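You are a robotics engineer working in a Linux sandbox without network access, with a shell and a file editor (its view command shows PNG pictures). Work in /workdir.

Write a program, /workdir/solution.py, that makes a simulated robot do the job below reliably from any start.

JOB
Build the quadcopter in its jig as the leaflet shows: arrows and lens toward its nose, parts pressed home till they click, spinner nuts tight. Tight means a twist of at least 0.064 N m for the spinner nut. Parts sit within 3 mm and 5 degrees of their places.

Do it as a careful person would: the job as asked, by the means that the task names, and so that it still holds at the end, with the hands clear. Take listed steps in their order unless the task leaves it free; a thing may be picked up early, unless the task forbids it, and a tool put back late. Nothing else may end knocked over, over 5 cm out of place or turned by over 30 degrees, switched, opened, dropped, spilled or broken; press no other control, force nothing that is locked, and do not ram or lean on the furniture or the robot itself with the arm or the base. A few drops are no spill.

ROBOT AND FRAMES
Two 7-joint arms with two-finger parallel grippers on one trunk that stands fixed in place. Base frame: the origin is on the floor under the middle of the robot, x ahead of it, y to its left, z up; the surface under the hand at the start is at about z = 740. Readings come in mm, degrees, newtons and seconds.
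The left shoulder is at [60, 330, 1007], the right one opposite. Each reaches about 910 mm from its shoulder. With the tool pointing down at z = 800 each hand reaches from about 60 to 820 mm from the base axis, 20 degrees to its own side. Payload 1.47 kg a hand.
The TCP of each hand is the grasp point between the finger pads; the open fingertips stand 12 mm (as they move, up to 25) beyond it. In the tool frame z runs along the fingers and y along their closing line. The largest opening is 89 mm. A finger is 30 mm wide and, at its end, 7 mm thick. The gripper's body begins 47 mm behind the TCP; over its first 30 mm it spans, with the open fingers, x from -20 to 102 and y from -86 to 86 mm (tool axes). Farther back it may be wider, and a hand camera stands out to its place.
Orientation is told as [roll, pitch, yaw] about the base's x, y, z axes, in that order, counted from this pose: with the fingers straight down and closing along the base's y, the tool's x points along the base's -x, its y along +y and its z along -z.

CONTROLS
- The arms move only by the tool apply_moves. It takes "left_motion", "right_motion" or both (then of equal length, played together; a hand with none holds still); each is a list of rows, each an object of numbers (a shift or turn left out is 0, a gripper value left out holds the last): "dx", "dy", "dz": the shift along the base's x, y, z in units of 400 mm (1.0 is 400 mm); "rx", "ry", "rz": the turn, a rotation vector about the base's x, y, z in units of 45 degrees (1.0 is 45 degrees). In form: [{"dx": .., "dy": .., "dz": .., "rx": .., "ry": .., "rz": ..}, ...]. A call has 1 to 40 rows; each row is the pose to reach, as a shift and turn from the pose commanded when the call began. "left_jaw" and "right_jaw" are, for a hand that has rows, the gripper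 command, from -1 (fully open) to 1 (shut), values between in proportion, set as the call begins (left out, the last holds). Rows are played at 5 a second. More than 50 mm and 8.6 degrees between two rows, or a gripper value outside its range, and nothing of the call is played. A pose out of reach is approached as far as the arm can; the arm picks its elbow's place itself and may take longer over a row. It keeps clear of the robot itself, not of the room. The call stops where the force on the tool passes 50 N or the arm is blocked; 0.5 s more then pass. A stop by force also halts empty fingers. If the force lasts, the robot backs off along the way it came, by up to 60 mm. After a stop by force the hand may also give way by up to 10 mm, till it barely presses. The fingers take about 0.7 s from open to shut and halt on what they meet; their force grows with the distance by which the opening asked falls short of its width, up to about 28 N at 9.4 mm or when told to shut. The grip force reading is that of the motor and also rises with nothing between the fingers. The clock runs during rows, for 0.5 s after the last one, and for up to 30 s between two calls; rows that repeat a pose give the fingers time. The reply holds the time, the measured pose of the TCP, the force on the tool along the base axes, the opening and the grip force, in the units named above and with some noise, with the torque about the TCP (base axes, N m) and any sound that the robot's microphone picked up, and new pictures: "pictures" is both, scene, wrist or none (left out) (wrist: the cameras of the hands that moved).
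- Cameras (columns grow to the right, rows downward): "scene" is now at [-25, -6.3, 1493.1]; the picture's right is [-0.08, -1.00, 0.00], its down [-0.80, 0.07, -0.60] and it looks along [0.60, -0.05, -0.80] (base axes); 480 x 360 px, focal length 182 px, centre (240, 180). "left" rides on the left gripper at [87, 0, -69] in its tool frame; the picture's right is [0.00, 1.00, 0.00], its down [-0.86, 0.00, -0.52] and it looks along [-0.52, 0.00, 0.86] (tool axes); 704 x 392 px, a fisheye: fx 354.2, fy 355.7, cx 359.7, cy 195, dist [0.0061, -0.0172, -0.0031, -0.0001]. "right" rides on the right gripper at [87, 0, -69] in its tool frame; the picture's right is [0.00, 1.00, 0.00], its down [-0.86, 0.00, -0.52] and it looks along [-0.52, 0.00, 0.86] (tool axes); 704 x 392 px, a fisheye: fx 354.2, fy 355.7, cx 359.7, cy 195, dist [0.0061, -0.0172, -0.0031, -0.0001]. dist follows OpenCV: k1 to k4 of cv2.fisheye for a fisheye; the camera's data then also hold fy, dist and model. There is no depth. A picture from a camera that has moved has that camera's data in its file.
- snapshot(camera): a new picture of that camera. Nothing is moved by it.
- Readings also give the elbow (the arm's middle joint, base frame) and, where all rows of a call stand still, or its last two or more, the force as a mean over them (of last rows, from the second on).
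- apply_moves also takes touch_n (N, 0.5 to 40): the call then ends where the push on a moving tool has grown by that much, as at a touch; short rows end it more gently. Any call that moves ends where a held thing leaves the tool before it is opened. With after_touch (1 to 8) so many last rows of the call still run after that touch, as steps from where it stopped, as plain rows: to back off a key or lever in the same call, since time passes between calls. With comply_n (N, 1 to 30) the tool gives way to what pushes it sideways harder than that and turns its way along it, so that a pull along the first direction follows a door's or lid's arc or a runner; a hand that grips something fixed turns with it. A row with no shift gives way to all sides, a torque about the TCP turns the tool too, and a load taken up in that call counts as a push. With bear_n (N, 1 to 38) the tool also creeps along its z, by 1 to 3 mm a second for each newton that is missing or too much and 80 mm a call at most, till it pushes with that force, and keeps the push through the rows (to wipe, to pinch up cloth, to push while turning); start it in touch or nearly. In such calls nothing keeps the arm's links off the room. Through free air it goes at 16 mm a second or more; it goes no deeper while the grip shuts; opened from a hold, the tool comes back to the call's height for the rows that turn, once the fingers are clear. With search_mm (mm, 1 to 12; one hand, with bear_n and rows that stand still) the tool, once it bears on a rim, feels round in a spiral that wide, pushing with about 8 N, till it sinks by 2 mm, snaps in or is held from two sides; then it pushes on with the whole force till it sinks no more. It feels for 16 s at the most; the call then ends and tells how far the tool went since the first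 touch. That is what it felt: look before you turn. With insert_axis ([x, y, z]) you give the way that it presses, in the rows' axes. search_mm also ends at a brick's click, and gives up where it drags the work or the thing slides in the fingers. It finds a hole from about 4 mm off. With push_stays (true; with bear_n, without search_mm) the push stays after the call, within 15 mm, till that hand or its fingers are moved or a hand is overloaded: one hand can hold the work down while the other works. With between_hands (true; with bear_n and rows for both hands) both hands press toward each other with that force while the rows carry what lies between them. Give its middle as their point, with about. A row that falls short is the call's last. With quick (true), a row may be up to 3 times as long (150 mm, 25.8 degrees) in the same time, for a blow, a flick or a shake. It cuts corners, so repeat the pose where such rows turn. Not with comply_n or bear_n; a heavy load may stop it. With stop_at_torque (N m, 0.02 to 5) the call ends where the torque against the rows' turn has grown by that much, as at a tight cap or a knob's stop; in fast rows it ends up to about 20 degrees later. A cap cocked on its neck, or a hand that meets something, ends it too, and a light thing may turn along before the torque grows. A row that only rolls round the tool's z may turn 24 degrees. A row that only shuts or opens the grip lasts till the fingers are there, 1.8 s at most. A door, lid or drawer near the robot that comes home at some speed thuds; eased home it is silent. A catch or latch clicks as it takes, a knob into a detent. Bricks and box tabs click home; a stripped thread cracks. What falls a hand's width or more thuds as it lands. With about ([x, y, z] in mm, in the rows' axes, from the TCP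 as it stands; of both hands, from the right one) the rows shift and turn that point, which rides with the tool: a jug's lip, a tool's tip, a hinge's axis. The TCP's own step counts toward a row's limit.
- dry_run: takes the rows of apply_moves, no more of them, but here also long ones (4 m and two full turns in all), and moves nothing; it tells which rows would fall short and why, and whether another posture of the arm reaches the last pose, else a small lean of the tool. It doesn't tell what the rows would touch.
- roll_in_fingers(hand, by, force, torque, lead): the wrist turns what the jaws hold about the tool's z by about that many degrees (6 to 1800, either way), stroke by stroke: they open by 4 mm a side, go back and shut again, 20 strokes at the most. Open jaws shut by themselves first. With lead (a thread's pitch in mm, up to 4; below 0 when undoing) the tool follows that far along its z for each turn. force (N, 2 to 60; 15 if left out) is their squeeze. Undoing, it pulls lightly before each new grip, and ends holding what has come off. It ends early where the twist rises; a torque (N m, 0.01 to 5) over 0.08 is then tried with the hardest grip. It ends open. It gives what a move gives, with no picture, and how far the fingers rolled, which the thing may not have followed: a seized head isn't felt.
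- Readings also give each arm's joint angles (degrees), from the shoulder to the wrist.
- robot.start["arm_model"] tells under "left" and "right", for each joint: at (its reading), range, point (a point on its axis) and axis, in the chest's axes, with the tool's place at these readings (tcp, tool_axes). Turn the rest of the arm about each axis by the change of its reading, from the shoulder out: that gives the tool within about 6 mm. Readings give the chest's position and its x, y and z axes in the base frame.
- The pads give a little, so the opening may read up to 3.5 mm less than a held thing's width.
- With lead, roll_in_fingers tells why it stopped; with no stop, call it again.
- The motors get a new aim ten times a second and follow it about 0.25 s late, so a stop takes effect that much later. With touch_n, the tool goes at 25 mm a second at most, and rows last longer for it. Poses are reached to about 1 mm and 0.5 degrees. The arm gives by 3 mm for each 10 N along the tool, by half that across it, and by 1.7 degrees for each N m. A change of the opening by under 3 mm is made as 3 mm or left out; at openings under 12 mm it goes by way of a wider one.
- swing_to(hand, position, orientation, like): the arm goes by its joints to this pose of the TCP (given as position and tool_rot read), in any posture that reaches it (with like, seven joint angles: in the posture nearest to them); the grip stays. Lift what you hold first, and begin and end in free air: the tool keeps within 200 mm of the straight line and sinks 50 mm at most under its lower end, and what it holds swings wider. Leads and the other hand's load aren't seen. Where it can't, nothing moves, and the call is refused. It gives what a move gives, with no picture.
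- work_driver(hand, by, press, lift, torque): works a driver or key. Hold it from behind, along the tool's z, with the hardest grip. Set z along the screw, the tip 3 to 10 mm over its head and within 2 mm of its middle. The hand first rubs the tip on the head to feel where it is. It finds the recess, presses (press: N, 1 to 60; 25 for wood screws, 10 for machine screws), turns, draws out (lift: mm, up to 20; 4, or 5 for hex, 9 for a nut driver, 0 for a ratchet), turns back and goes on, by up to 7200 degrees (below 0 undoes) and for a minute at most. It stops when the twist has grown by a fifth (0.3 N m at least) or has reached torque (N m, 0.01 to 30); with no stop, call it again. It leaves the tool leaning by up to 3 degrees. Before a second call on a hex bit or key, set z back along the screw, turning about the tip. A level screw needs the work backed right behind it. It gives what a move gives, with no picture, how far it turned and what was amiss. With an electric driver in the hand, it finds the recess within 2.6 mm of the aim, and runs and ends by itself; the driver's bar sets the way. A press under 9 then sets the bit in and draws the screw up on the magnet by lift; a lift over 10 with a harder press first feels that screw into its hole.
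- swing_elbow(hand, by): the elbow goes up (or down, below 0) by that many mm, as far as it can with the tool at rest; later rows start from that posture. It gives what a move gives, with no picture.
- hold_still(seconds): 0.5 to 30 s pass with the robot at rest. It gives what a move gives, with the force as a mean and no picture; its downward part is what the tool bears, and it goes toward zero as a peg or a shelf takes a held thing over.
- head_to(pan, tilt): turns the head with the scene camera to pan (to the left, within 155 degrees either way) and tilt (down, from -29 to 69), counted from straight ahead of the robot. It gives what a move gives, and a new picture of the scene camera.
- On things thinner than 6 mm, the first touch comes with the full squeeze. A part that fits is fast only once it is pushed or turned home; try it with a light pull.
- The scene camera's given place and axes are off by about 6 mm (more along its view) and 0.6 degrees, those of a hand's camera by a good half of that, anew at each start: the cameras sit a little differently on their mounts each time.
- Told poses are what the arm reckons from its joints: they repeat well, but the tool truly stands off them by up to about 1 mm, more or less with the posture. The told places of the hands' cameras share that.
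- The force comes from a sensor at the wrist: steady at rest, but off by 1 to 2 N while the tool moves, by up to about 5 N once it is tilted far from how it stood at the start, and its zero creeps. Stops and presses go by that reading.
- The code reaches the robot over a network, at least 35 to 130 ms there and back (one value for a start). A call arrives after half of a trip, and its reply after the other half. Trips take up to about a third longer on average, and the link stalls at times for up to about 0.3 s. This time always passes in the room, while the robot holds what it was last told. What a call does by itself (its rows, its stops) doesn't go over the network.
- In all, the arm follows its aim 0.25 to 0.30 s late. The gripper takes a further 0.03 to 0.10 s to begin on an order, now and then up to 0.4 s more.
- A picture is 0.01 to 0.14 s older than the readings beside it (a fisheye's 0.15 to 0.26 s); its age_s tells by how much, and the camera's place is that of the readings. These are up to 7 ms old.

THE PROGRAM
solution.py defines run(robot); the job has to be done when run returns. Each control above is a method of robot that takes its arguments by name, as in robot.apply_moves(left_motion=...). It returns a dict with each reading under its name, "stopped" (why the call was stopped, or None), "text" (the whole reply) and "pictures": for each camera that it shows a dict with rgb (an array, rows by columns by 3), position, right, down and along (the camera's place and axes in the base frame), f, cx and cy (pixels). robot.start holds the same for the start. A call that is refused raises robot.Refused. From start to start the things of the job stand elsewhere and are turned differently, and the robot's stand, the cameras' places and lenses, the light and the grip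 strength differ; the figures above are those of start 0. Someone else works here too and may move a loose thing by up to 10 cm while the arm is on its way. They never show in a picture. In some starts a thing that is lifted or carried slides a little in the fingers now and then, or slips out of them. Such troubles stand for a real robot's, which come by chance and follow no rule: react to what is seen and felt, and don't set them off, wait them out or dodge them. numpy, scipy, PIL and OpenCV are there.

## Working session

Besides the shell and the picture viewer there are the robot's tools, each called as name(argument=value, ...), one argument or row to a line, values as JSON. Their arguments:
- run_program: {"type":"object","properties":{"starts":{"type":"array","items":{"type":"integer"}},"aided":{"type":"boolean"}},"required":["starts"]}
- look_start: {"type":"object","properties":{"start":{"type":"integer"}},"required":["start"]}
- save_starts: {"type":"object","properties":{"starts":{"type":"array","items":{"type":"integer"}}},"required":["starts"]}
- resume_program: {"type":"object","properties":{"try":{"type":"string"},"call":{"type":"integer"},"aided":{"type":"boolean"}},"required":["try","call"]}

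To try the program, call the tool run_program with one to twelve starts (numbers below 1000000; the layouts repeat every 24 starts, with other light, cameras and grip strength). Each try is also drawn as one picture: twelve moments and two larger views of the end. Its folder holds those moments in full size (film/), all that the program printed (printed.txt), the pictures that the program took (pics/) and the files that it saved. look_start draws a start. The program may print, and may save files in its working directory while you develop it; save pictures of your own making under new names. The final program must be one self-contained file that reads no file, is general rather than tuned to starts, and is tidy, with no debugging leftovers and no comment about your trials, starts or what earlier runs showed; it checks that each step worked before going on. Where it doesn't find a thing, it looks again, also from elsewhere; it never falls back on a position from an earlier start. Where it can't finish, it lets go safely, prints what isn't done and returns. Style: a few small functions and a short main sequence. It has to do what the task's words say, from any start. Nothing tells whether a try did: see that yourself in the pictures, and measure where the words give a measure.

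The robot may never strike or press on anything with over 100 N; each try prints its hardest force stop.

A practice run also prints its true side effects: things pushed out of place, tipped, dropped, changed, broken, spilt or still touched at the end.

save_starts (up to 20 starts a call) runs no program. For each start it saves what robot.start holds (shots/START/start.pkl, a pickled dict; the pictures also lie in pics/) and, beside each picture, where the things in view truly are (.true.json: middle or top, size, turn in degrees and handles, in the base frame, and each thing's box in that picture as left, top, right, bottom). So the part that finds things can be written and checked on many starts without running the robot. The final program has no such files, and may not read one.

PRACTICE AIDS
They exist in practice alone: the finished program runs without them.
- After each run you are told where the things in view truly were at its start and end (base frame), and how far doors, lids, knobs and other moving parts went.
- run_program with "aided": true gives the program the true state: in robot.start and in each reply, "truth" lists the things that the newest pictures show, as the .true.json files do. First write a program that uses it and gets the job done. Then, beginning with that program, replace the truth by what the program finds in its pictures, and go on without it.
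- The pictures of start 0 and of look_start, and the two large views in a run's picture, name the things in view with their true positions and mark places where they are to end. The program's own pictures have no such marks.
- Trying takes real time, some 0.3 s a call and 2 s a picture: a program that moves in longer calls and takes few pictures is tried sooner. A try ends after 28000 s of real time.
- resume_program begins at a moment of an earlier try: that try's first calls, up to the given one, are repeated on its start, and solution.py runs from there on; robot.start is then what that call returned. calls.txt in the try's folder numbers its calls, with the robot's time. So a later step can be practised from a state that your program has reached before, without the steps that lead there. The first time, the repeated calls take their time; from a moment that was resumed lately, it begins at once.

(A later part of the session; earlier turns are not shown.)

```bash
cd /workdir && ls -la . src dev && wc -l src/*.py && cat dev/build.sh && cat src/10_geometry.py src/20_shapes.py
```

```text
.:
total 56
drwxr-xr-x  9 agent agent  4096 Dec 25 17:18 .
drwxr-xr-x 22 root  root   4096 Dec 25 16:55 ..
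drwxr-xr-x  2 agent agent  4096 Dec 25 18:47 dev
drwxr-xr-x  2 agent agent  4096 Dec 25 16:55 pics
drwxr-xr-x 30 agent agent  4096 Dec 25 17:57 runs
drwxr-xr-x 26 agent agent  4096 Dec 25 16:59 shots
-rw-r--r--  1 agent agent 18731 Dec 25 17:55 solution.py
drwxr-xr-x  2 agent agent  4096 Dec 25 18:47 src
drwxr-xr-x  3 agent agent  4096 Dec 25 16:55 start0
drwxr-xr-x  2 agent agent  4096 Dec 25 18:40 v

dev:
total 912
drwxr-xr-x 2 agent agent  4096 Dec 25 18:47 .
drwxr-xr-x 9 agent agent  4096 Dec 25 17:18 ..
-rw-r--r-- 1 agent agent  3416 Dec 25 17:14 ba.py
-rwxr-xr-x 1 agent agent   226 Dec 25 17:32 build.sh
-rw-r--r-- 1 agent agent   318 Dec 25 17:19 cal1.pkl
-rw-r--r-- 1 agent agent   619 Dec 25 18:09 cal_0.pkl
-rw-r--r-- 1 agent agent   619 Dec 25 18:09 cal_1.pkl
-rw-r--r-- 1 agent agent   619 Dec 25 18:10 cal_10.pkl
-rw-r--r-- 1 agent agent   619 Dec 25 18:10 cal_11.pkl
-rw-r--r-- 1 agent agent   653 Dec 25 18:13 cal_1b.pkl
-rw-r--r-- 1 agent agent   619 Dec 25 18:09 cal_2.pkl
-rw-r--r-- 1 agent agent   619 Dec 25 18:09 cal_3.pkl
-rw-r--r-- 1 agent agent   619 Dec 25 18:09 cal_4.pkl
-rw-r--r-- 1 agent agent   619 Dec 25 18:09 cal_5.pkl
-rw-r--r-- 1 agent agent   619 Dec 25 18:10 cal_6.pkl
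-rw-r--r-- 1 agent agent   619 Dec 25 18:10 cal_7.pkl
-rw-r--r-- 1 agent agent   619 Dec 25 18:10 cal_8.pkl
-rw-r--r-- 1 agent agent   619 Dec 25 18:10 cal_9.pkl
-rw-r--r-- 1 agent agent   480 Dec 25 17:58 data.py
-rw-r--r-- 1 agent agent  1478 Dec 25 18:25 env.py
-rw-r--r-- 1 agent agent    32 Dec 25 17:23 last.sh
-rw-r--r-- 1 agent agent  3230 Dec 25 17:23 lib0.py
-rw-r--r-- 1 agent agent  1668 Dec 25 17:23 lib1.py
-rw-r--r-- 1 agent agent  1148 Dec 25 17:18 m1.py
-rw-r--r-- 1 agent agent  2614 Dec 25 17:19 m2.py
-rw-r--r-- 1 agent agent  1529 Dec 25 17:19 m3.py
-rw-r--r-- 1 agent agent  1088 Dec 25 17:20 m4.py
-rw-r--r-- 1 agent agent  4907 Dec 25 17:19 meas.py
-rw-r--r-- 1 agent agent   638 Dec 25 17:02 mont.py
-rw-r--r-- 1 agent agent   646 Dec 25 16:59 summ.py
-rw-r--r-- 1 agent agent   173 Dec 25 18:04 t1.py
-rw-r--r-- 1 agent agent  1392 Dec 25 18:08 t2.py
-rw-r--r-- 1 agent agent  2027 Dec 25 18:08 t3.py
-rw-r--r-- 1 agent agent  1050 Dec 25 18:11 t4.py
-rw-r--r-- 1 agent agent  1172 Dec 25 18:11 t5.py
-rw-r--r-- 1 agent agent  1325 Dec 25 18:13 t6.py
-rw-r--r-- 1 agent agent  2528 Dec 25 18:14 t7.py
-rw-r--r-- 1 agent agent  2356 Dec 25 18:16 t8.py
-rw-r--r-- 1 agent agent  1429 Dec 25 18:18 t9.py
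-rw-r--r-- 1 agent agent  1793 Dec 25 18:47 u1.py
-rw-r--r-- 1 agent agent   816 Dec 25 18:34 u2.py
-rw-r--r-- 1 agent agent   647 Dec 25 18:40 u3.py
-rw-r--r-- 1 agent agent  2090 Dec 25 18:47 u4.py
-rw-r--r-- 1 agent agent   942 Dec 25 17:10 vis.py
-rw-r--r-- 1 agent agent 69984 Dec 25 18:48 world_0.pkl
-rw-r--r-- 1 agent agent 47031 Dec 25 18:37 world_1.pkl
-rw-r--r-- 1 agent agent 54303 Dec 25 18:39 world_10.pkl
-rw-r--r-- 1 agent agent 63951 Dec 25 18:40 world_11.pkl
-rw-r--r-- 1 agent agent 55719 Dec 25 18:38 world_2.pkl
-rw-r--r-- 1 agent agent 40503 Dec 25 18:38 world_3.pkl
-rw-r--r-- 1 agent agent 84672 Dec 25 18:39 world_4.pkl
-rw-r--r-- 1 agent agent 76728 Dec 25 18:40 world_5.pkl
-rw-r--r-- 1 agent agent 50895 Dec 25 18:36 world_6.pkl
-rw-r--r-- 1 agent agent 50319 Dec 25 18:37 world_7.pkl
-rw-r--r-- 1 agent agent 48183 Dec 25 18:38 world_8.pkl
-rw-r--r-- 1 agent agent 58983 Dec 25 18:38 world_9.pkl
-rw-r--r-- 1 agent agent  1623 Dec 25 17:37 x1.py
-rw-r--r-- 1 agent agent  1836 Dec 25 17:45 x2.py
-rw-r--r-- 1 agent agent   495 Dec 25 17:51 x3.py
-rw-r--r-- 1 agent agent  1740 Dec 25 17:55 x4.py
-rw-r--r-- 1 agent agent   901 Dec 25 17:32 x_survey.py
-rw-r--r-- 1 agent agent  2767 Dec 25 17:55 xlib.py

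src:
total 84
drwxr-xr-x 2 agent agent  4096 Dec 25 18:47 .
drwxr-xr-x 9 agent agent  4096 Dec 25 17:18 ..
-rw-r--r-- 1 agent agent  2283 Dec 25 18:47 10_geometry.py
-rw-r--r-- 1 agent agent  5869 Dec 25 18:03 20_shapes.py
-rw-r--r-- 1 agent agent  7194 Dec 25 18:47 25_parts.py
-rw-r--r-- 1 agent agent  8128 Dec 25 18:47 30_arm.py
-rw-r--r-- 1 agent agent 13790 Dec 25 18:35 40_vision.py
-rw-r--r-- 1 agent agent  5515 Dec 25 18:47 50_bench.py
-rw-r--r-- 1 agent agent  8487 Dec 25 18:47 60_plan.py
-rw-r--r-- 1 agent agent 10837 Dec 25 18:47 70_work.py
   94 src/10_geometry.py
  114 src/20_shapes.py
  111 src/25_parts.py
  170 src/30_arm.py
  267 src/40_vision.py
  115 src/50_bench.py
  157 src/60_plan.py
  202 src/70_work.py
 1230 total
#!/bin/bash
# build.sh [extra files...] : concatenates src and the given dev files into solution.py
cd /workdir; cat src/*.py "$@" > solution.py; python -c "import ast;ast.parse(open('solution.py').read())"; wc -l solution.py
"""Builds the quadcopter in its jig, step by step as its leaflet shows.

Parts are found by fitting their shapes to the pictures of the hand cameras. Each one is picked up,
set down and taken again until it is upright and within reach, then fitted, pressed home and checked.
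Lengths are in mm and angles in degrees. A pose is a 4 x 4 matrix.
"""
from collections import namedtuple
from copy import copy
from functools import cache, cached_property
from itertools import chain, product

import cv2
import numpy as np
from scipy import ndimage
from scipy.spatial import ConvexHull, cKDTree
from scipy.spatial.transform import Rotation

TABLE = 740.0
UP = np.array([0.0, 0.0, 1.0])
LEVEL = np.eye(4)


# ---------------------------------------------------------------- poses

def dot(u, v):
    return (u * v).sum(-1, keepdims=True)


def unit(v):
    return v / (np.sqrt(dot(v, v)) + 1e-12)


def shift(x=0.0, y=0.0, z=0.0):
    pose = np.eye(4)
    pose[:3, 3] = x, y, z
    return pose


def turn(x=0.0, y=0.0, z=0.0):
    """The pose that turns by this rotation vector."""
    pose = np.eye(4)
    pose[:3, :3] = cv2.Rodrigues(np.radians([x, y, z]))[0]
    return pose


def raised(pose, by):
    return shift(z=by) @ pose


def inverse(pose):
    return np.linalg.inv(pose)


def carry(pose, points):
    return np.asarray(points) @ pose[:3, :3].T + pose[:3, 3]


def turn_between(a, b):
    """The rotation vector, in base axes, that takes pose a to pose b."""
    return Rotation.from_matrix(b[:3, :3] @ a[:3, :3].T).as_rotvec(degrees=True)


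def angle(u, v):
    return np.degrees(np.arccos(np.clip(unit(u) @ unit(v), -1, 1)))


def distance(a, b):
    return np.linalg.norm(a[:3, 3] - b[:3, 3])


def twist(a, b):
    return np.linalg.norm(turn_between(a, b))


def lean(poses):
    """How far tools lean from pointing straight down."""
    return np.degrees(np.arccos(np.clip(-poses[..., 2, 2], -1, 1)))


def heading(v):
    return np.degrees(np.arctan2(v[1], v[0]))


DOWN = turn(y=180)


def pose_of(position, orientation):
    pose = shift(*position)
    pose[:3, :3] = Rotation.from_euler("xyz", orientation, degrees=True).as_matrix()
    return pose @ DOWN


def orientation_of(pose):
    return Rotation.from_matrix((pose @ DOWN)[:3, :3]).as_euler("xyz", degrees=True)


# ---------------------------------------------------------------- shapes

def box(x, y, z):
    """The corners of a box. Each argument is a span, or a size that is centred on zero."""
    return np.array(list(product(*[(-s / 2, s / 2) if np.isscalar(s) else s for s in (x, y, z)])), float)


def lathe(*profile, x=0.0, y=0.0, sides=24):
    """The corners of a round body, from pairs of radius and height."""
    around = np.arange(sides) * 2 * np.pi / sides
    return np.array([(x + r * np.cos(a), y + r * np.sin(a), z) for r, z in profile for a in around])


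def rod(radius, z0, z1, **where):
    return lathe((radius, z0), (radius, z1), **where)


def film(z):
    """The span of a mark that is painted on a face at this height."""
    return z - 0.2, z + 0.2


def along(a, b, pitch):
    n = max(1, round(np.linalg.norm(b - a) / pitch))
    return a + (b - a) * ((np.arange(n) + 0.5) / n)[:, None]


class Solid:
    """A convex body of one colour. One without a colour only hides things and stands in the way."""

    def __init__(self, colour, corners):
        self.colour, self.hull = colour, ConvexHull(corners)
        self.corners = corners[self.hull.vertices]
        self.planes = np.unique(self.hull.equations.round(6), axis=0)
        self.middle = (corners.min(0) + corners.max(0)) / 2
        self.radius = np.linalg.norm(corners - self.middle, axis=1).max()
        self.painted = self.hull.volume < 0.21 * self.hull.area

    def edges(self, pitch):
        """Points along the edges, each with its tangent, the normals of its two faces and the way inward."""
        hull = self.hull
        for i, (corners, others) in enumerate(zip(hull.simplices, hull.neighbors)):
            for k, j in enumerate(others):
                n, m = hull.equations[i, :3], hull.equations[j, :3]
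                if j > i and n @ m < 0.9999:
                    a, b = hull.points[np.delete(corners, k)]
                    if np.linalg.norm(b - a) > 0.5:
                        yield from ((p, unit(b - a), n, m, unit(self.middle - p)) for p in along(a, b, pitch))

    def skin(self, pitch):
        """Points spread evenly over the surface, each with its normal."""
        a, b, c = self.hull.points[self.hull.simplices].transpose(1, 0, 2)
        area = np.cumsum(np.linalg.norm(np.cross(b - a, c - a), axis=1) / 2)
        k = np.arange(max(8, int(area[-1] / pitch ** 2))) + 0.5
        face = np.searchsorted(area, k / len(k) * area[-1])
        u, v = np.sqrt(k * 0.7549 % 1)[:, None], (k * 0.5698 % 1)[:, None]
        return np.stack([a[face] * (1 - u) + b[face] * u * (1 - v) + c[face] * u * v, self.hull.equations[face, :3]], 1)

    def hides(self, eye, points):
        """Which of the points lie behind or within this body, seen from the eye."""
        ray, to = points - eye, self.middle - eye
        hidden = (ray @ to) ** 2 > (to @ to - self.radius ** 2) * (ray * ray).sum(1)
        if hidden.any():
            rate = ray[hidden] @ self.planes[:, :3].T + 1e-9
            cut = -(self.planes[:, :3] @ eye + self.planes[:, 3] + 0.1) / rate
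            hidden[hidden] = np.where(rate < 0, cut, 0).max(1) < np.where(rate > 0, np.minimum(cut, 1), 1).min(1)
        return hidden

    def depth(self, points):
        """How far within this body the points lie; below zero outside it."""
        return -(points @ self.planes[:, :3].T + self.planes[:, 3]).max(1)


class Shape:
    """A set of convex bodies, sampled to be compared with pictures and with the gripper."""

    def __init__(self, *bodies, pitch=1.5):
        self.solids = [Solid(*body) for body in bodies]
        self.corners = np.vstack([solid.corners for solid in self.solids])
        self.middle = (self.corners.min(0) + self.corners.max(0)) / 2
        self.radius = np.linalg.norm(self.corners - self.middle, axis=1).max()
        self.edges, self.edge_colours, self.painted = self.bare([np.array(list(s.edges(pitch))) for s in self.solids])
        self.skin, self.skin_colours, _ = self.bare([solid.skin(1.5 * pitch) for solid in self.solids])
        self.surface = np.vstack([self.edges[:, 0], self.skin[:, 0]])

    def bare(self, samples):
        """Those samples of the bodies that no other body covers, with their colours and whether they are paint."""
        owner = np.repeat(np.arange(len(samples)), [len(rows) for rows in samples])
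        rows = np.concatenate(samples)
        bare = np.all([(owner == k) | (solid.depth(rows[:, 0]) < 0.01) for k, solid in enumerate(self.solids)], 0)
        colours = np.array([COLOURS.index(solid.colour) if solid.colour else -1 for solid in self.solids])
        return rows[bare], colours[owner[bare]], np.array([solid.painted for solid in self.solids])[owner[bare]]

    def hides(self, eye, points):
        return np.any([solid.hides(eye, points) for solid in self.solids], 0)

    def outline(self, eye):
        """The edges that show from the eye: points, tangents, ways inward, colours, and whether the colour ends."""
        points, tangents, n, m, inward = self.edges.transpose(1, 0, 2)
        sight = unit(eye - points)
        a, b, sharp = dot(sight, n)[:, 0], dot(sight, m)[:, 0], dot(n, m) < 0.6
        shows = ((a * b < 0) | (sharp[:, 0] & (a > 0.15) & (b > 0.15))) & (self.edge_colours >= 0)
        shows[shows] = ~self.hides(eye, points[shows])
        tangents = np.where(sharp, tangents, unit(np.cross(n + m, sight)))
        return [rows[shows] for rows in (points, tangents, inward, self.edge_colours, (a * b < 0) | self.painted)]

    def faces(self, eye):
        """The points of the skin that show from the eye, and their colours."""
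        points, normals = self.skin.transpose(1, 0, 2)
        shows = (dot(unit(eye - points), normals)[:, 0] > 0.3) & (self.skin_colours >= 0)
        shows[shows] = ~self.hides(eye, points[shows])
        return points[shows], self.skin_colours[shows]
```

```bash
cd /workdir && cat src/25_parts.py src/30_arm.py
```

```text
# ---------------------------------------------------------------- the kit

# Hue, its tolerance and the least saturation, in a picture that is balanced on the table's colour.
HUES = {"red": (3, 9, 0.22), "orange": (22, 8, 0.25), "yellow": (47, 12, 0.14), "green": (130, 20, 0.12),
        "teal": (187, 14, 0.1), "blue": (221, 14, 0.14), "purple": (258, 16, 0.1), "pink": (318, 24, 0.1),
        "wood": (30, 22, 0.05)}
COLOURS = [*HUES, "black", "grey", "white", "silver", "ribbed"]
QUARTERS = list(product((1, -1), (1, -1)))


def arrow(x, z, size=1.0):
    head = np.array([(x + size * a, size * b, c) for a, b in ((13, 0), (4.5, 7), (4.5, -7)) for c in film(z)])
    return ("white", head), ("white", box((x - 3.5 * size, x + 4.5 * size), 5.6 * size, film(z)))


def board(colour):
    holes = [("black", rod(2.1, *film(z), x=15.25 * i, y=15.25 * j, sides=10)) for i, j in QUARTERS for z in (0, 8)]
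    return Shape((colour, box(39.7, 39.7, (0, 8))), *arrow(0.4, 8), *holes)


def propeller(colour, pitch):
    oval = lathe(*[(np.sin(a), np.cos(a)) for a in np.linspace(0.2, np.pi - 0.2, 9)], sides=8)[:, ::-1] * (21, 6.8, 0.9)
    blades = [(colour, carry(turn(z=side) @ shift(24.2, 0, 4) @ turn(x=pitch), oval)) for side in (0, 180)]
    return Shape((colour, rod(6.5, 0, 8)), *[(None, rod(2.8, *film(z), sides=10)) for z in (0, 8)], *blades)


def frame_bodies():
    yield "grey", box(127, 50, (23, 28))
    for x, size, colour in ((50, (24, 24), "orange"), (-50, (27, 23), "grey")):
        yield colour, box((x - size[0] / 2, x + size[0] / 2), size[1], (27.5, 33))
        yield None, box((x - size[0] / 2 + 2, x + size[0] / 2 - 2), size[1] - 4, film(33))
    for i, j in QUARTERS:
        yield "grey", carry(shift(20 * i, 18 * j) @ turn(z=heading((46 * i, 56 * j))), box((0, 62), 13, (23, 27.8)))
        yield "orange" if i > 0 else "grey", rod(15.7, 23, 34, x=66 * i, y=74 * j)
        yield None, rod(12.3, *film(34), x=66 * i, y=74 * j)
        yield "red", rod(3.5, 27.5, 53.5, x=32 * i, y=20 * j, sides=12)
        yield None, rod(2, 53, 61, x=32 * i, y=20 * j, sides=6)
        yield None, rod(1.6, 27.5, 50.5, x=15.25 * i, y=15.25 * j, sides=6)


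FRAME = Shape(*frame_bodies(), pitch=2.5)
JIG = Shape((None, box(176, 192, (0, 10))), pitch=3)
RACK = Shape(("wood", box(260, 80, (0, 6))), (None, rod(8.5, 5, 17, x=-109, y=-20, sides=12)),
             *[(None, rod(r, 5, z, x=x, sides=8)) for x in (112.5, 62.5, 12.5, -37.5) for r, z in ((4.5, 16), (2, 26))],
             pitch=2.5)
MOTOR = Shape(("blue", rod(11.9, 7.5, 18.1)), ("black", rod(11.7, 0, 6.7)), (None, rod(11.2, 6, 20)),
              ("silver", rod(2.3, 19.5, 36, sides=12)))
RECEIVER = Shape(("purple", box(21.6, 17.5, (0, 17.8))), ("white", box(4.5, 9, film(17.8))))
CAMERA = Shape(("white", box(18.8, 18.8, (0, 20.8))), ("black", carry(shift(z=12.5) @ turn(y=90), rod(6, 9, 17.5))))
DECK = Shape(("orange", box(134, 50, (0, 5))), *arrow(56, 5, 0.75),
             *[("black", rod(2.6, *film(z), x=12 + 32 * i, y=20 * j, sides=10)) for i, j in QUARTERS for z in (0, 5)],
             (None, box((-13, 50), 33, (4.5, 9.3))), (None, rod(13.7, 4.5, 9.4, x=-30, sides=12)),
             (None, rod(7, 4.5, 11, x=-55.5, sides=12)), pitch=2.5)
ANTENNA = Shape(("red", lathe((2.8, 40), (8, 44), (8, 56), (6, 58))), ("black", rod(2, 15.5, 41, sides=12)),
                ("yellow", rod(4.9, 0, 15.8)))
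PUCK = Shape(("grey", rod(11, 0, 15.7)), ("wood", rod(7.2, *film(15.7))))
BATTERY = Shape(("yellow", box(57.5, 27.6, (0, 21.6))),
                *[("black", box(x, 27.2, film(21.6))) for x in ((-28.5, -23.4), (23.4, 28.5))], pitch=2)
NUT = Shape(("ribbed", rod(7.8, 0, 11.5)), ("black", rod(2.5, *film(0), sides=10)),
            ("silver", lathe(*[(7 * np.cos(a), 11.3 + 7.7 * np.sin(a)) for a in np.linspace(0, 1.35, 5)], sides=16)),
            pitch=1.2)

UPRIGHT, LYING, ON_SIDE, OVER = LEVEL, turn(y=90), turn(x=90), turn(y=180)
ONE_WAY, TWO_WAYS, ROUND = [LEVEL], [LEVEL, turn(z=180)], [turn(z=a) for a in range(0, 360, 10)]

# shape: the first body of it is the one to look for.
# supplied: the ways in which it may be laid out, each as a tilt and the height of what it lies on.
# tumbled: other tilts in which it may come to rest. twins: the turns that leave it the same.
# pinches: for each axis along which it can be gripped, the box between the pads.
# entry: how far above its seat it meets the seat's rim or pins. clicks: whether a catch holds it there.
Kind = namedtuple("Kind", "name shape supplied tumbled twins pinches entry clicks")
BOARD_PINCHES = {"y": box(30, 39.7, (1, 7)), "x": box(39.7, 30, (1, 7))}
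ON_RACK = [(UPRIGHT, 6), (UPRIGHT, 16), (ON_SIDE, 6), (UPRIGHT, 0)]
HUB_PINCHES = {"y": box(0, 13, (1, 7)), "z": box(7, 7, (0, 8))}
KINDS = {kind.name: kind for kind in (
    Kind("motor", MOTOR, [(LYING, 0)], [UPRIGHT], ROUND, {"y": box(0, 24, (1, 18)), "z": box(2, 2, (0, 36))}, 6, True),
    Kind("speed controller", board("red"), [(UPRIGHT, 0)], [OVER, LYING, ON_SIDE], ONE_WAY, BOARD_PINCHES, 19.5, False),
    Kind("flight controller", board("teal"), [(UPRIGHT, 0)], [OVER, LYING, ON_SIDE], ONE_WAY, BOARD_PINCHES, 11.5, True),
    Kind("receiver", RECEIVER, [(UPRIGHT, 0)], [OVER, LYING, ON_SIDE], TWO_WAYS,
         {"y": box(18, 17.5, (2, 16)), "x": box(21.6, 14, (2, 16)), "z": box(18, 14, (0, 17.8))}, 5, True),
    Kind("camera", CAMERA, [(UPRIGHT, 0)], [OVER, turn(y=-90), ON_SIDE, turn(x=-90)], ONE_WAY,
         {"y": box(16, 18.8, (2, 19)), "z": box(16, 16, (0, 20.8)), "x": box((-9.4, 17.5), 6, (9.5, 15.5))}, 5, True),
    Kind("deck", DECK, [(UPRIGHT, 10)], [UPRIGHT], ONE_WAY, {"y": box(30, 50, (0.5, 4.5))}, 7.5, True),
    Kind("antenna", ANTENNA, [(turn(y=86), 0)], [], ROUND, {"y": box(0, 16, (44, 56)), "z": box(4, 4, (0, 58))}, 6, True),
    Kind("puck", PUCK, [(UPRIGHT, 0)], [OVER, LYING], ROUND, {"y": box(0, 22, (2, 14)), "z": box(14, 14, (0, 15.7))}, 4.4, True),
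    Kind("battery", BATTERY, [(UPRIGHT, 0)], [OVER, ON_SIDE], TWO_WAYS,
         {"y": box(40, 27.6, (2, 20)), "x": box(57.5, 22, (2, 20)), "z": box(40, 22, (0, 21.6))}, 4.3, True),
    Kind("pink propeller", propeller("pink", -15), ON_RACK, [ON_SIDE], TWO_WAYS, HUB_PINCHES, 16, False),
    Kind("green propeller", propeller("green", 15), ON_RACK, [ON_SIDE], TWO_WAYS, HUB_PINCHES, 16, False),
    Kind("nut", NUT, [(LYING, 0)], [UPRIGHT], ROUND, {"y": box(0, 15.6, (1, 11)), "z": box(2, 2, (0, 19))}, 8, False),
)}

# The steps of the leaflet: for each, its parts with their seats in the frame's axes, whose x points to the nose.
ARM_ENDS = [(66 * i, 74 * j) for i, j in QUARTERS]
LEAFLET = [
    [("motor", shift(x, y, 28)) for x, y in ARM_ENDS],
    [("speed controller", shift(0, 0, 31))],
    [("flight controller", shift(0, 0, 39))],
    [("receiver", shift(-50, 0, 28))],
    [("camera", shift(50, 0, 28))],
    [("deck", shift(-12, 0, 53.5))],
    [("antenna", shift(-67.5, 0, 58.5))],
    [("puck", shift(-42, 0, 58.5))],
    [("battery", shift(6, 0, 58.5))],
    [("pink propeller" if x * y > 0 else "green propeller", shift(x, y, 48) @ turn(z=heading((x, y)) + 90))
     for x, y in ARM_ENDS],
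    [("nut", shift(x, y, 56)) for x, y in ARM_ENDS],
]
SEATS = list(chain(*LEAFLET))


# ---------------------------------------------------------------- arms

SHOULDERS = {"left": np.array([60.0, 330.0, 1007.0]), "right": np.array([60.0, -330.0, 1007.0])}
UPPER_ARM, FOREARM, WRIST = (52.5, 293.0), (77.5, 342.5), (76.0, 246.8)
FULL_OPENING = 89.0
OUTWARD = turn(z=180) @ DOWN


class Setback(Exception):
    """A step did not work; the message says how."""


def joint_angles(side, poses):
    """The joint angles for tool poses, with the elbow straight up, and how much reach is left over."""
    x, z, target = poses[..., :3, 0], poses[..., :3, 2], poses[..., :3, 3] - SHOULDERS[side]
    upper, lower = np.hypot(*UPPER_ARM), np.hypot(*FOREARM)
    forearm = unit(target)
    for _ in range(12):
        across = unit(forearm - dot(forearm, z) * z)
        wrist = target - WRIST[1] * z - WRIST[0] * across
        span = np.sqrt(dot(wrist, wrist))
        pan, slope = np.arctan2(wrist[..., 1:2], wrist[..., :1]), np.arccos(wrist[..., 2:] / span)
        bends = [np.arccos(np.clip((a * a + span * span - b * b) / (2 * a * span), -1, 1))
                 for a, b in ((upper, lower), (lower, upper))]
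        first, second = slope - bends[0] - np.arctan2(*UPPER_ARM), slope + bends[1] + np.arctan2(*FOREARM)
        forearm = np.concatenate([np.sin(second) * np.cos(pan), np.sin(second) * np.sin(pan), np.cos(second)], -1)
    level = np.concatenate([-np.sin(pan), np.cos(pan), 0 * pan], -1)
    hinge, hand = unit(np.cross(forearm, z)), -1 if side == "left" else 1
    swivel = np.arctan2(dot(np.cross(level, hinge), forearm), dot(level, hinge))
    roll = np.arctan2(dot(np.cross(across, x), z), dot(across, x))
    angles = [hand * pan, first, 0 * pan, second - first, hand * swivel, np.arccos(dot(forearm, z)), hand * roll]
    return np.degrees(np.concatenate(angles, -1)), upper + lower - span[..., 0]


def strain(side, poses):
    """How near tool poses take the arm to its limits: 0 at ease, and infinite where they are out of reach."""
    angles, spare = joint_angles(side, poses)
    wrist = abs(angles[..., 4::2]).max(-1)
    nearness = np.clip([(30 - spare) / 24, (spare - 340) / 60, (40 - angles[..., 5]) / 28, (wrist - 90) / 72], 0, None)
    return np.where(nearness.max(0) < 1, (nearness ** 2).sum(0), np.inf)


def polar(side, pose):
    """A tool pose as bearing and distance from the shoulder, height, lean (two values) and roll."""
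    offset = pose[:3, 3] - SHOULDERS[side]
    local = turn(z=-heading(offset)) @ pose
    tilt = unit(np.cross(-UP, local[:3, 2])) * lean(local)
    roll = heading((turn(*-tilt) @ local)[:3, 0])
    return np.array([heading(offset), np.hypot(*offset[:2]), offset[2], tilt[0], tilt[1], roll])


def from_polar(side, bearing, radius, height, lean_x, lean_y, roll):
    place = shift(*SHOULDERS[side]) @ turn(z=bearing) @ shift(radius, 0, height)
    return place @ turn(lean_x, lean_y) @ turn(z=roll) @ OUTWARD


def steps(a, b, pace):
    """Poses on the straight way from a to b, a row apart."""
    way, spin = b[:3, 3] - a[:3, 3], turn_between(a, b)
    n = int(max(distance(a, b) / pace, twist(a, b) / 8)) + 1
    return [shift(*a[:3, 3] + way * k / n) @ turn(*spin * k / n) @ shift(*-a[:3, 3]) @ a for k in range(1, n + 1)]


def fingertips(opening):
    """How far the fingertips stand beyond the TCP at this opening."""
    return np.sqrt(55 ** 2 - ((opening - 18) / 2) ** 2) - 29.7


def camera_pose(picture):
    pose = shift(*picture["position"])
    pose[:3, :3] = Rotation.from_matrix(np.column_stack([picture[axis] for axis in ("right", "down", "along")])).as_matrix()
    return pose


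def gripper_boxes(opening, shut=None):
    """Spans in tool axes of the boxes that hold the fingers, as they shut to a width, their links, body and camera."""
    shut = opening if shut is None else shut
    tip, inner, pad = max(fingertips(opening), fingertips(shut)), shut / 2, opening / 2
    finger = [(15.3, inner, pad + 7, tip - 17, tip), (15.3, inner, pad + 12.5, tip - 62, tip - 17),
              (17, min(inner + 5, 15), max(pad + 31, 52), -50, tip - 42)]
    pair = [((-x, x), sorted((side * y0, side * y1)), (z0, z1)) for x, y0, y1, z0, z1 in finger for side in (1, -1)]
    return pair + [((-38, 38), (-58, 58), (-260, -47)), ((0, 104), (-42, 42), (-125, -55))]


class Hand:
    """One arm with its gripper and camera."""

    def __init__(self, robot, side):
        self.robot, self.side = robot, side
        self.aim, self.mount, self.cast = LEVEL, LEVEL, None
        self.note(robot.start)
        self.lens = inverse(self.pose) @ camera_pose(robot.start["pictures"][side])
        self.home = from_polar(side, 0, 290, 0, 0, 0, 0)

    def note(self, reply):
        read = lambda name: np.array(reply[f"{self.side}_{name}"])
        self.pose = pose_of(read("position"), read("tool_rot"))
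        self.opening, self.force, self.moment = float(read("grip_width")), read("ft_force"), read("moment")
        self.reply, self.stopped, self.text = reply, reply["stopped"], reply["text"]
        if self.stopped or distance(self.pose, self.aim) > 3 or twist(self.pose, self.aim) > 2:
            self.aim = self.pose

    def insist(self):
        if self.stopped:
            raise Setback(f"the {self.side} arm was stopped: {self.stopped}")

    def play(self, poses, opening=None, **options):
        """One call of apply_moves through these poses."""
        rows = [np.r_[(pose[:3, 3] - self.aim[:3, 3]) / 400, turn_between(self.aim, pose) / 45] for pose in poses]
        options[self.side + "_motion"] = [dict(zip(("dx", "dy", "dz", "rx", "ry", "rz"), row.tolist())) for row in rows]
        if opening is not None:
            options[self.side + "_jaw"] = float(np.clip(1 - 2 * opening / FULL_OPENING, -1, 1))
        reply = self.robot.apply_moves(**options)
        self.aim = poses[-1]
        self.note(reply)

    def move(self, *goals, pace=40, rest=0, **options):
        """Moves through free air, by straight ways between the goals."""
        poses = [pose for a, b in zip((self.aim, *goals), goals) for pose in steps(a, b, pace)] + [goals[-1]] * rest
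        for first in range(0, len(poses), 40):
            self.play(poses[first:first + 40], **options)
            self.insist()

    def swing(self, goal):
        """Goes to the goal by the joints, into the posture with the elbow straight up."""
        try:
            reply = self.robot.swing_to(hand=self.side, position=goal[:3, 3].tolist(), orientation=orientation_of(goal).tolist(),
                                        like=joint_angles(self.side, goal)[0].tolist())
        except self.robot.Refused:
            return self.move(goal)
        self.aim = goal
        self.note(reply)
        self.insist()

    def settle(self, goal):
        """Comes to rest at the goal, as exactly as the readings allow."""
        self.move(goal, pace=15, rest=2)
        for _ in range(3):
            miss = goal[:3, 3] - self.pose[:3, 3]
            if np.linalg.norm(miss) < 0.3:
                return
            self.move(shift(*miss) @ self.aim, rest=1)
        if distance(goal, self.pose) > 1.5:
            raise Setback(f"the {self.side} arm falls short of its aim")

    def grip(self, opening):
        self.play([self.aim] * 3, opening=opening)

    def feel(self, way, force=4):
        """Moves this way until the tool touches something, and tells whether it did."""
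        self.play(steps(self.aim, shift(*way) @ self.aim, 2), touch_n=force)
        return bool(self.stopped)

    def press(self, force, **options):
        """Bears straight down, giving way sideways, then eases off; tells whether something clicked."""
        heard = ""
        for push in (dict(bear_n=force, **options or dict(comply_n=2)), dict(bear_n=1, comply_n=1)):
            self.play([self.aim] * 8, insert_axis=[0, 0, -1], **push)
            heard += self.text.partition("heard")[2]
        self.aim = self.pose
        return "snap" in heard or "click" in heard

    def picture(self):
        self.play([self.aim] * 2, pictures="wrist")
        return self.reply["pictures"][self.side]

    def look(self):
        return View(self, self.picture(), self.opening)
```

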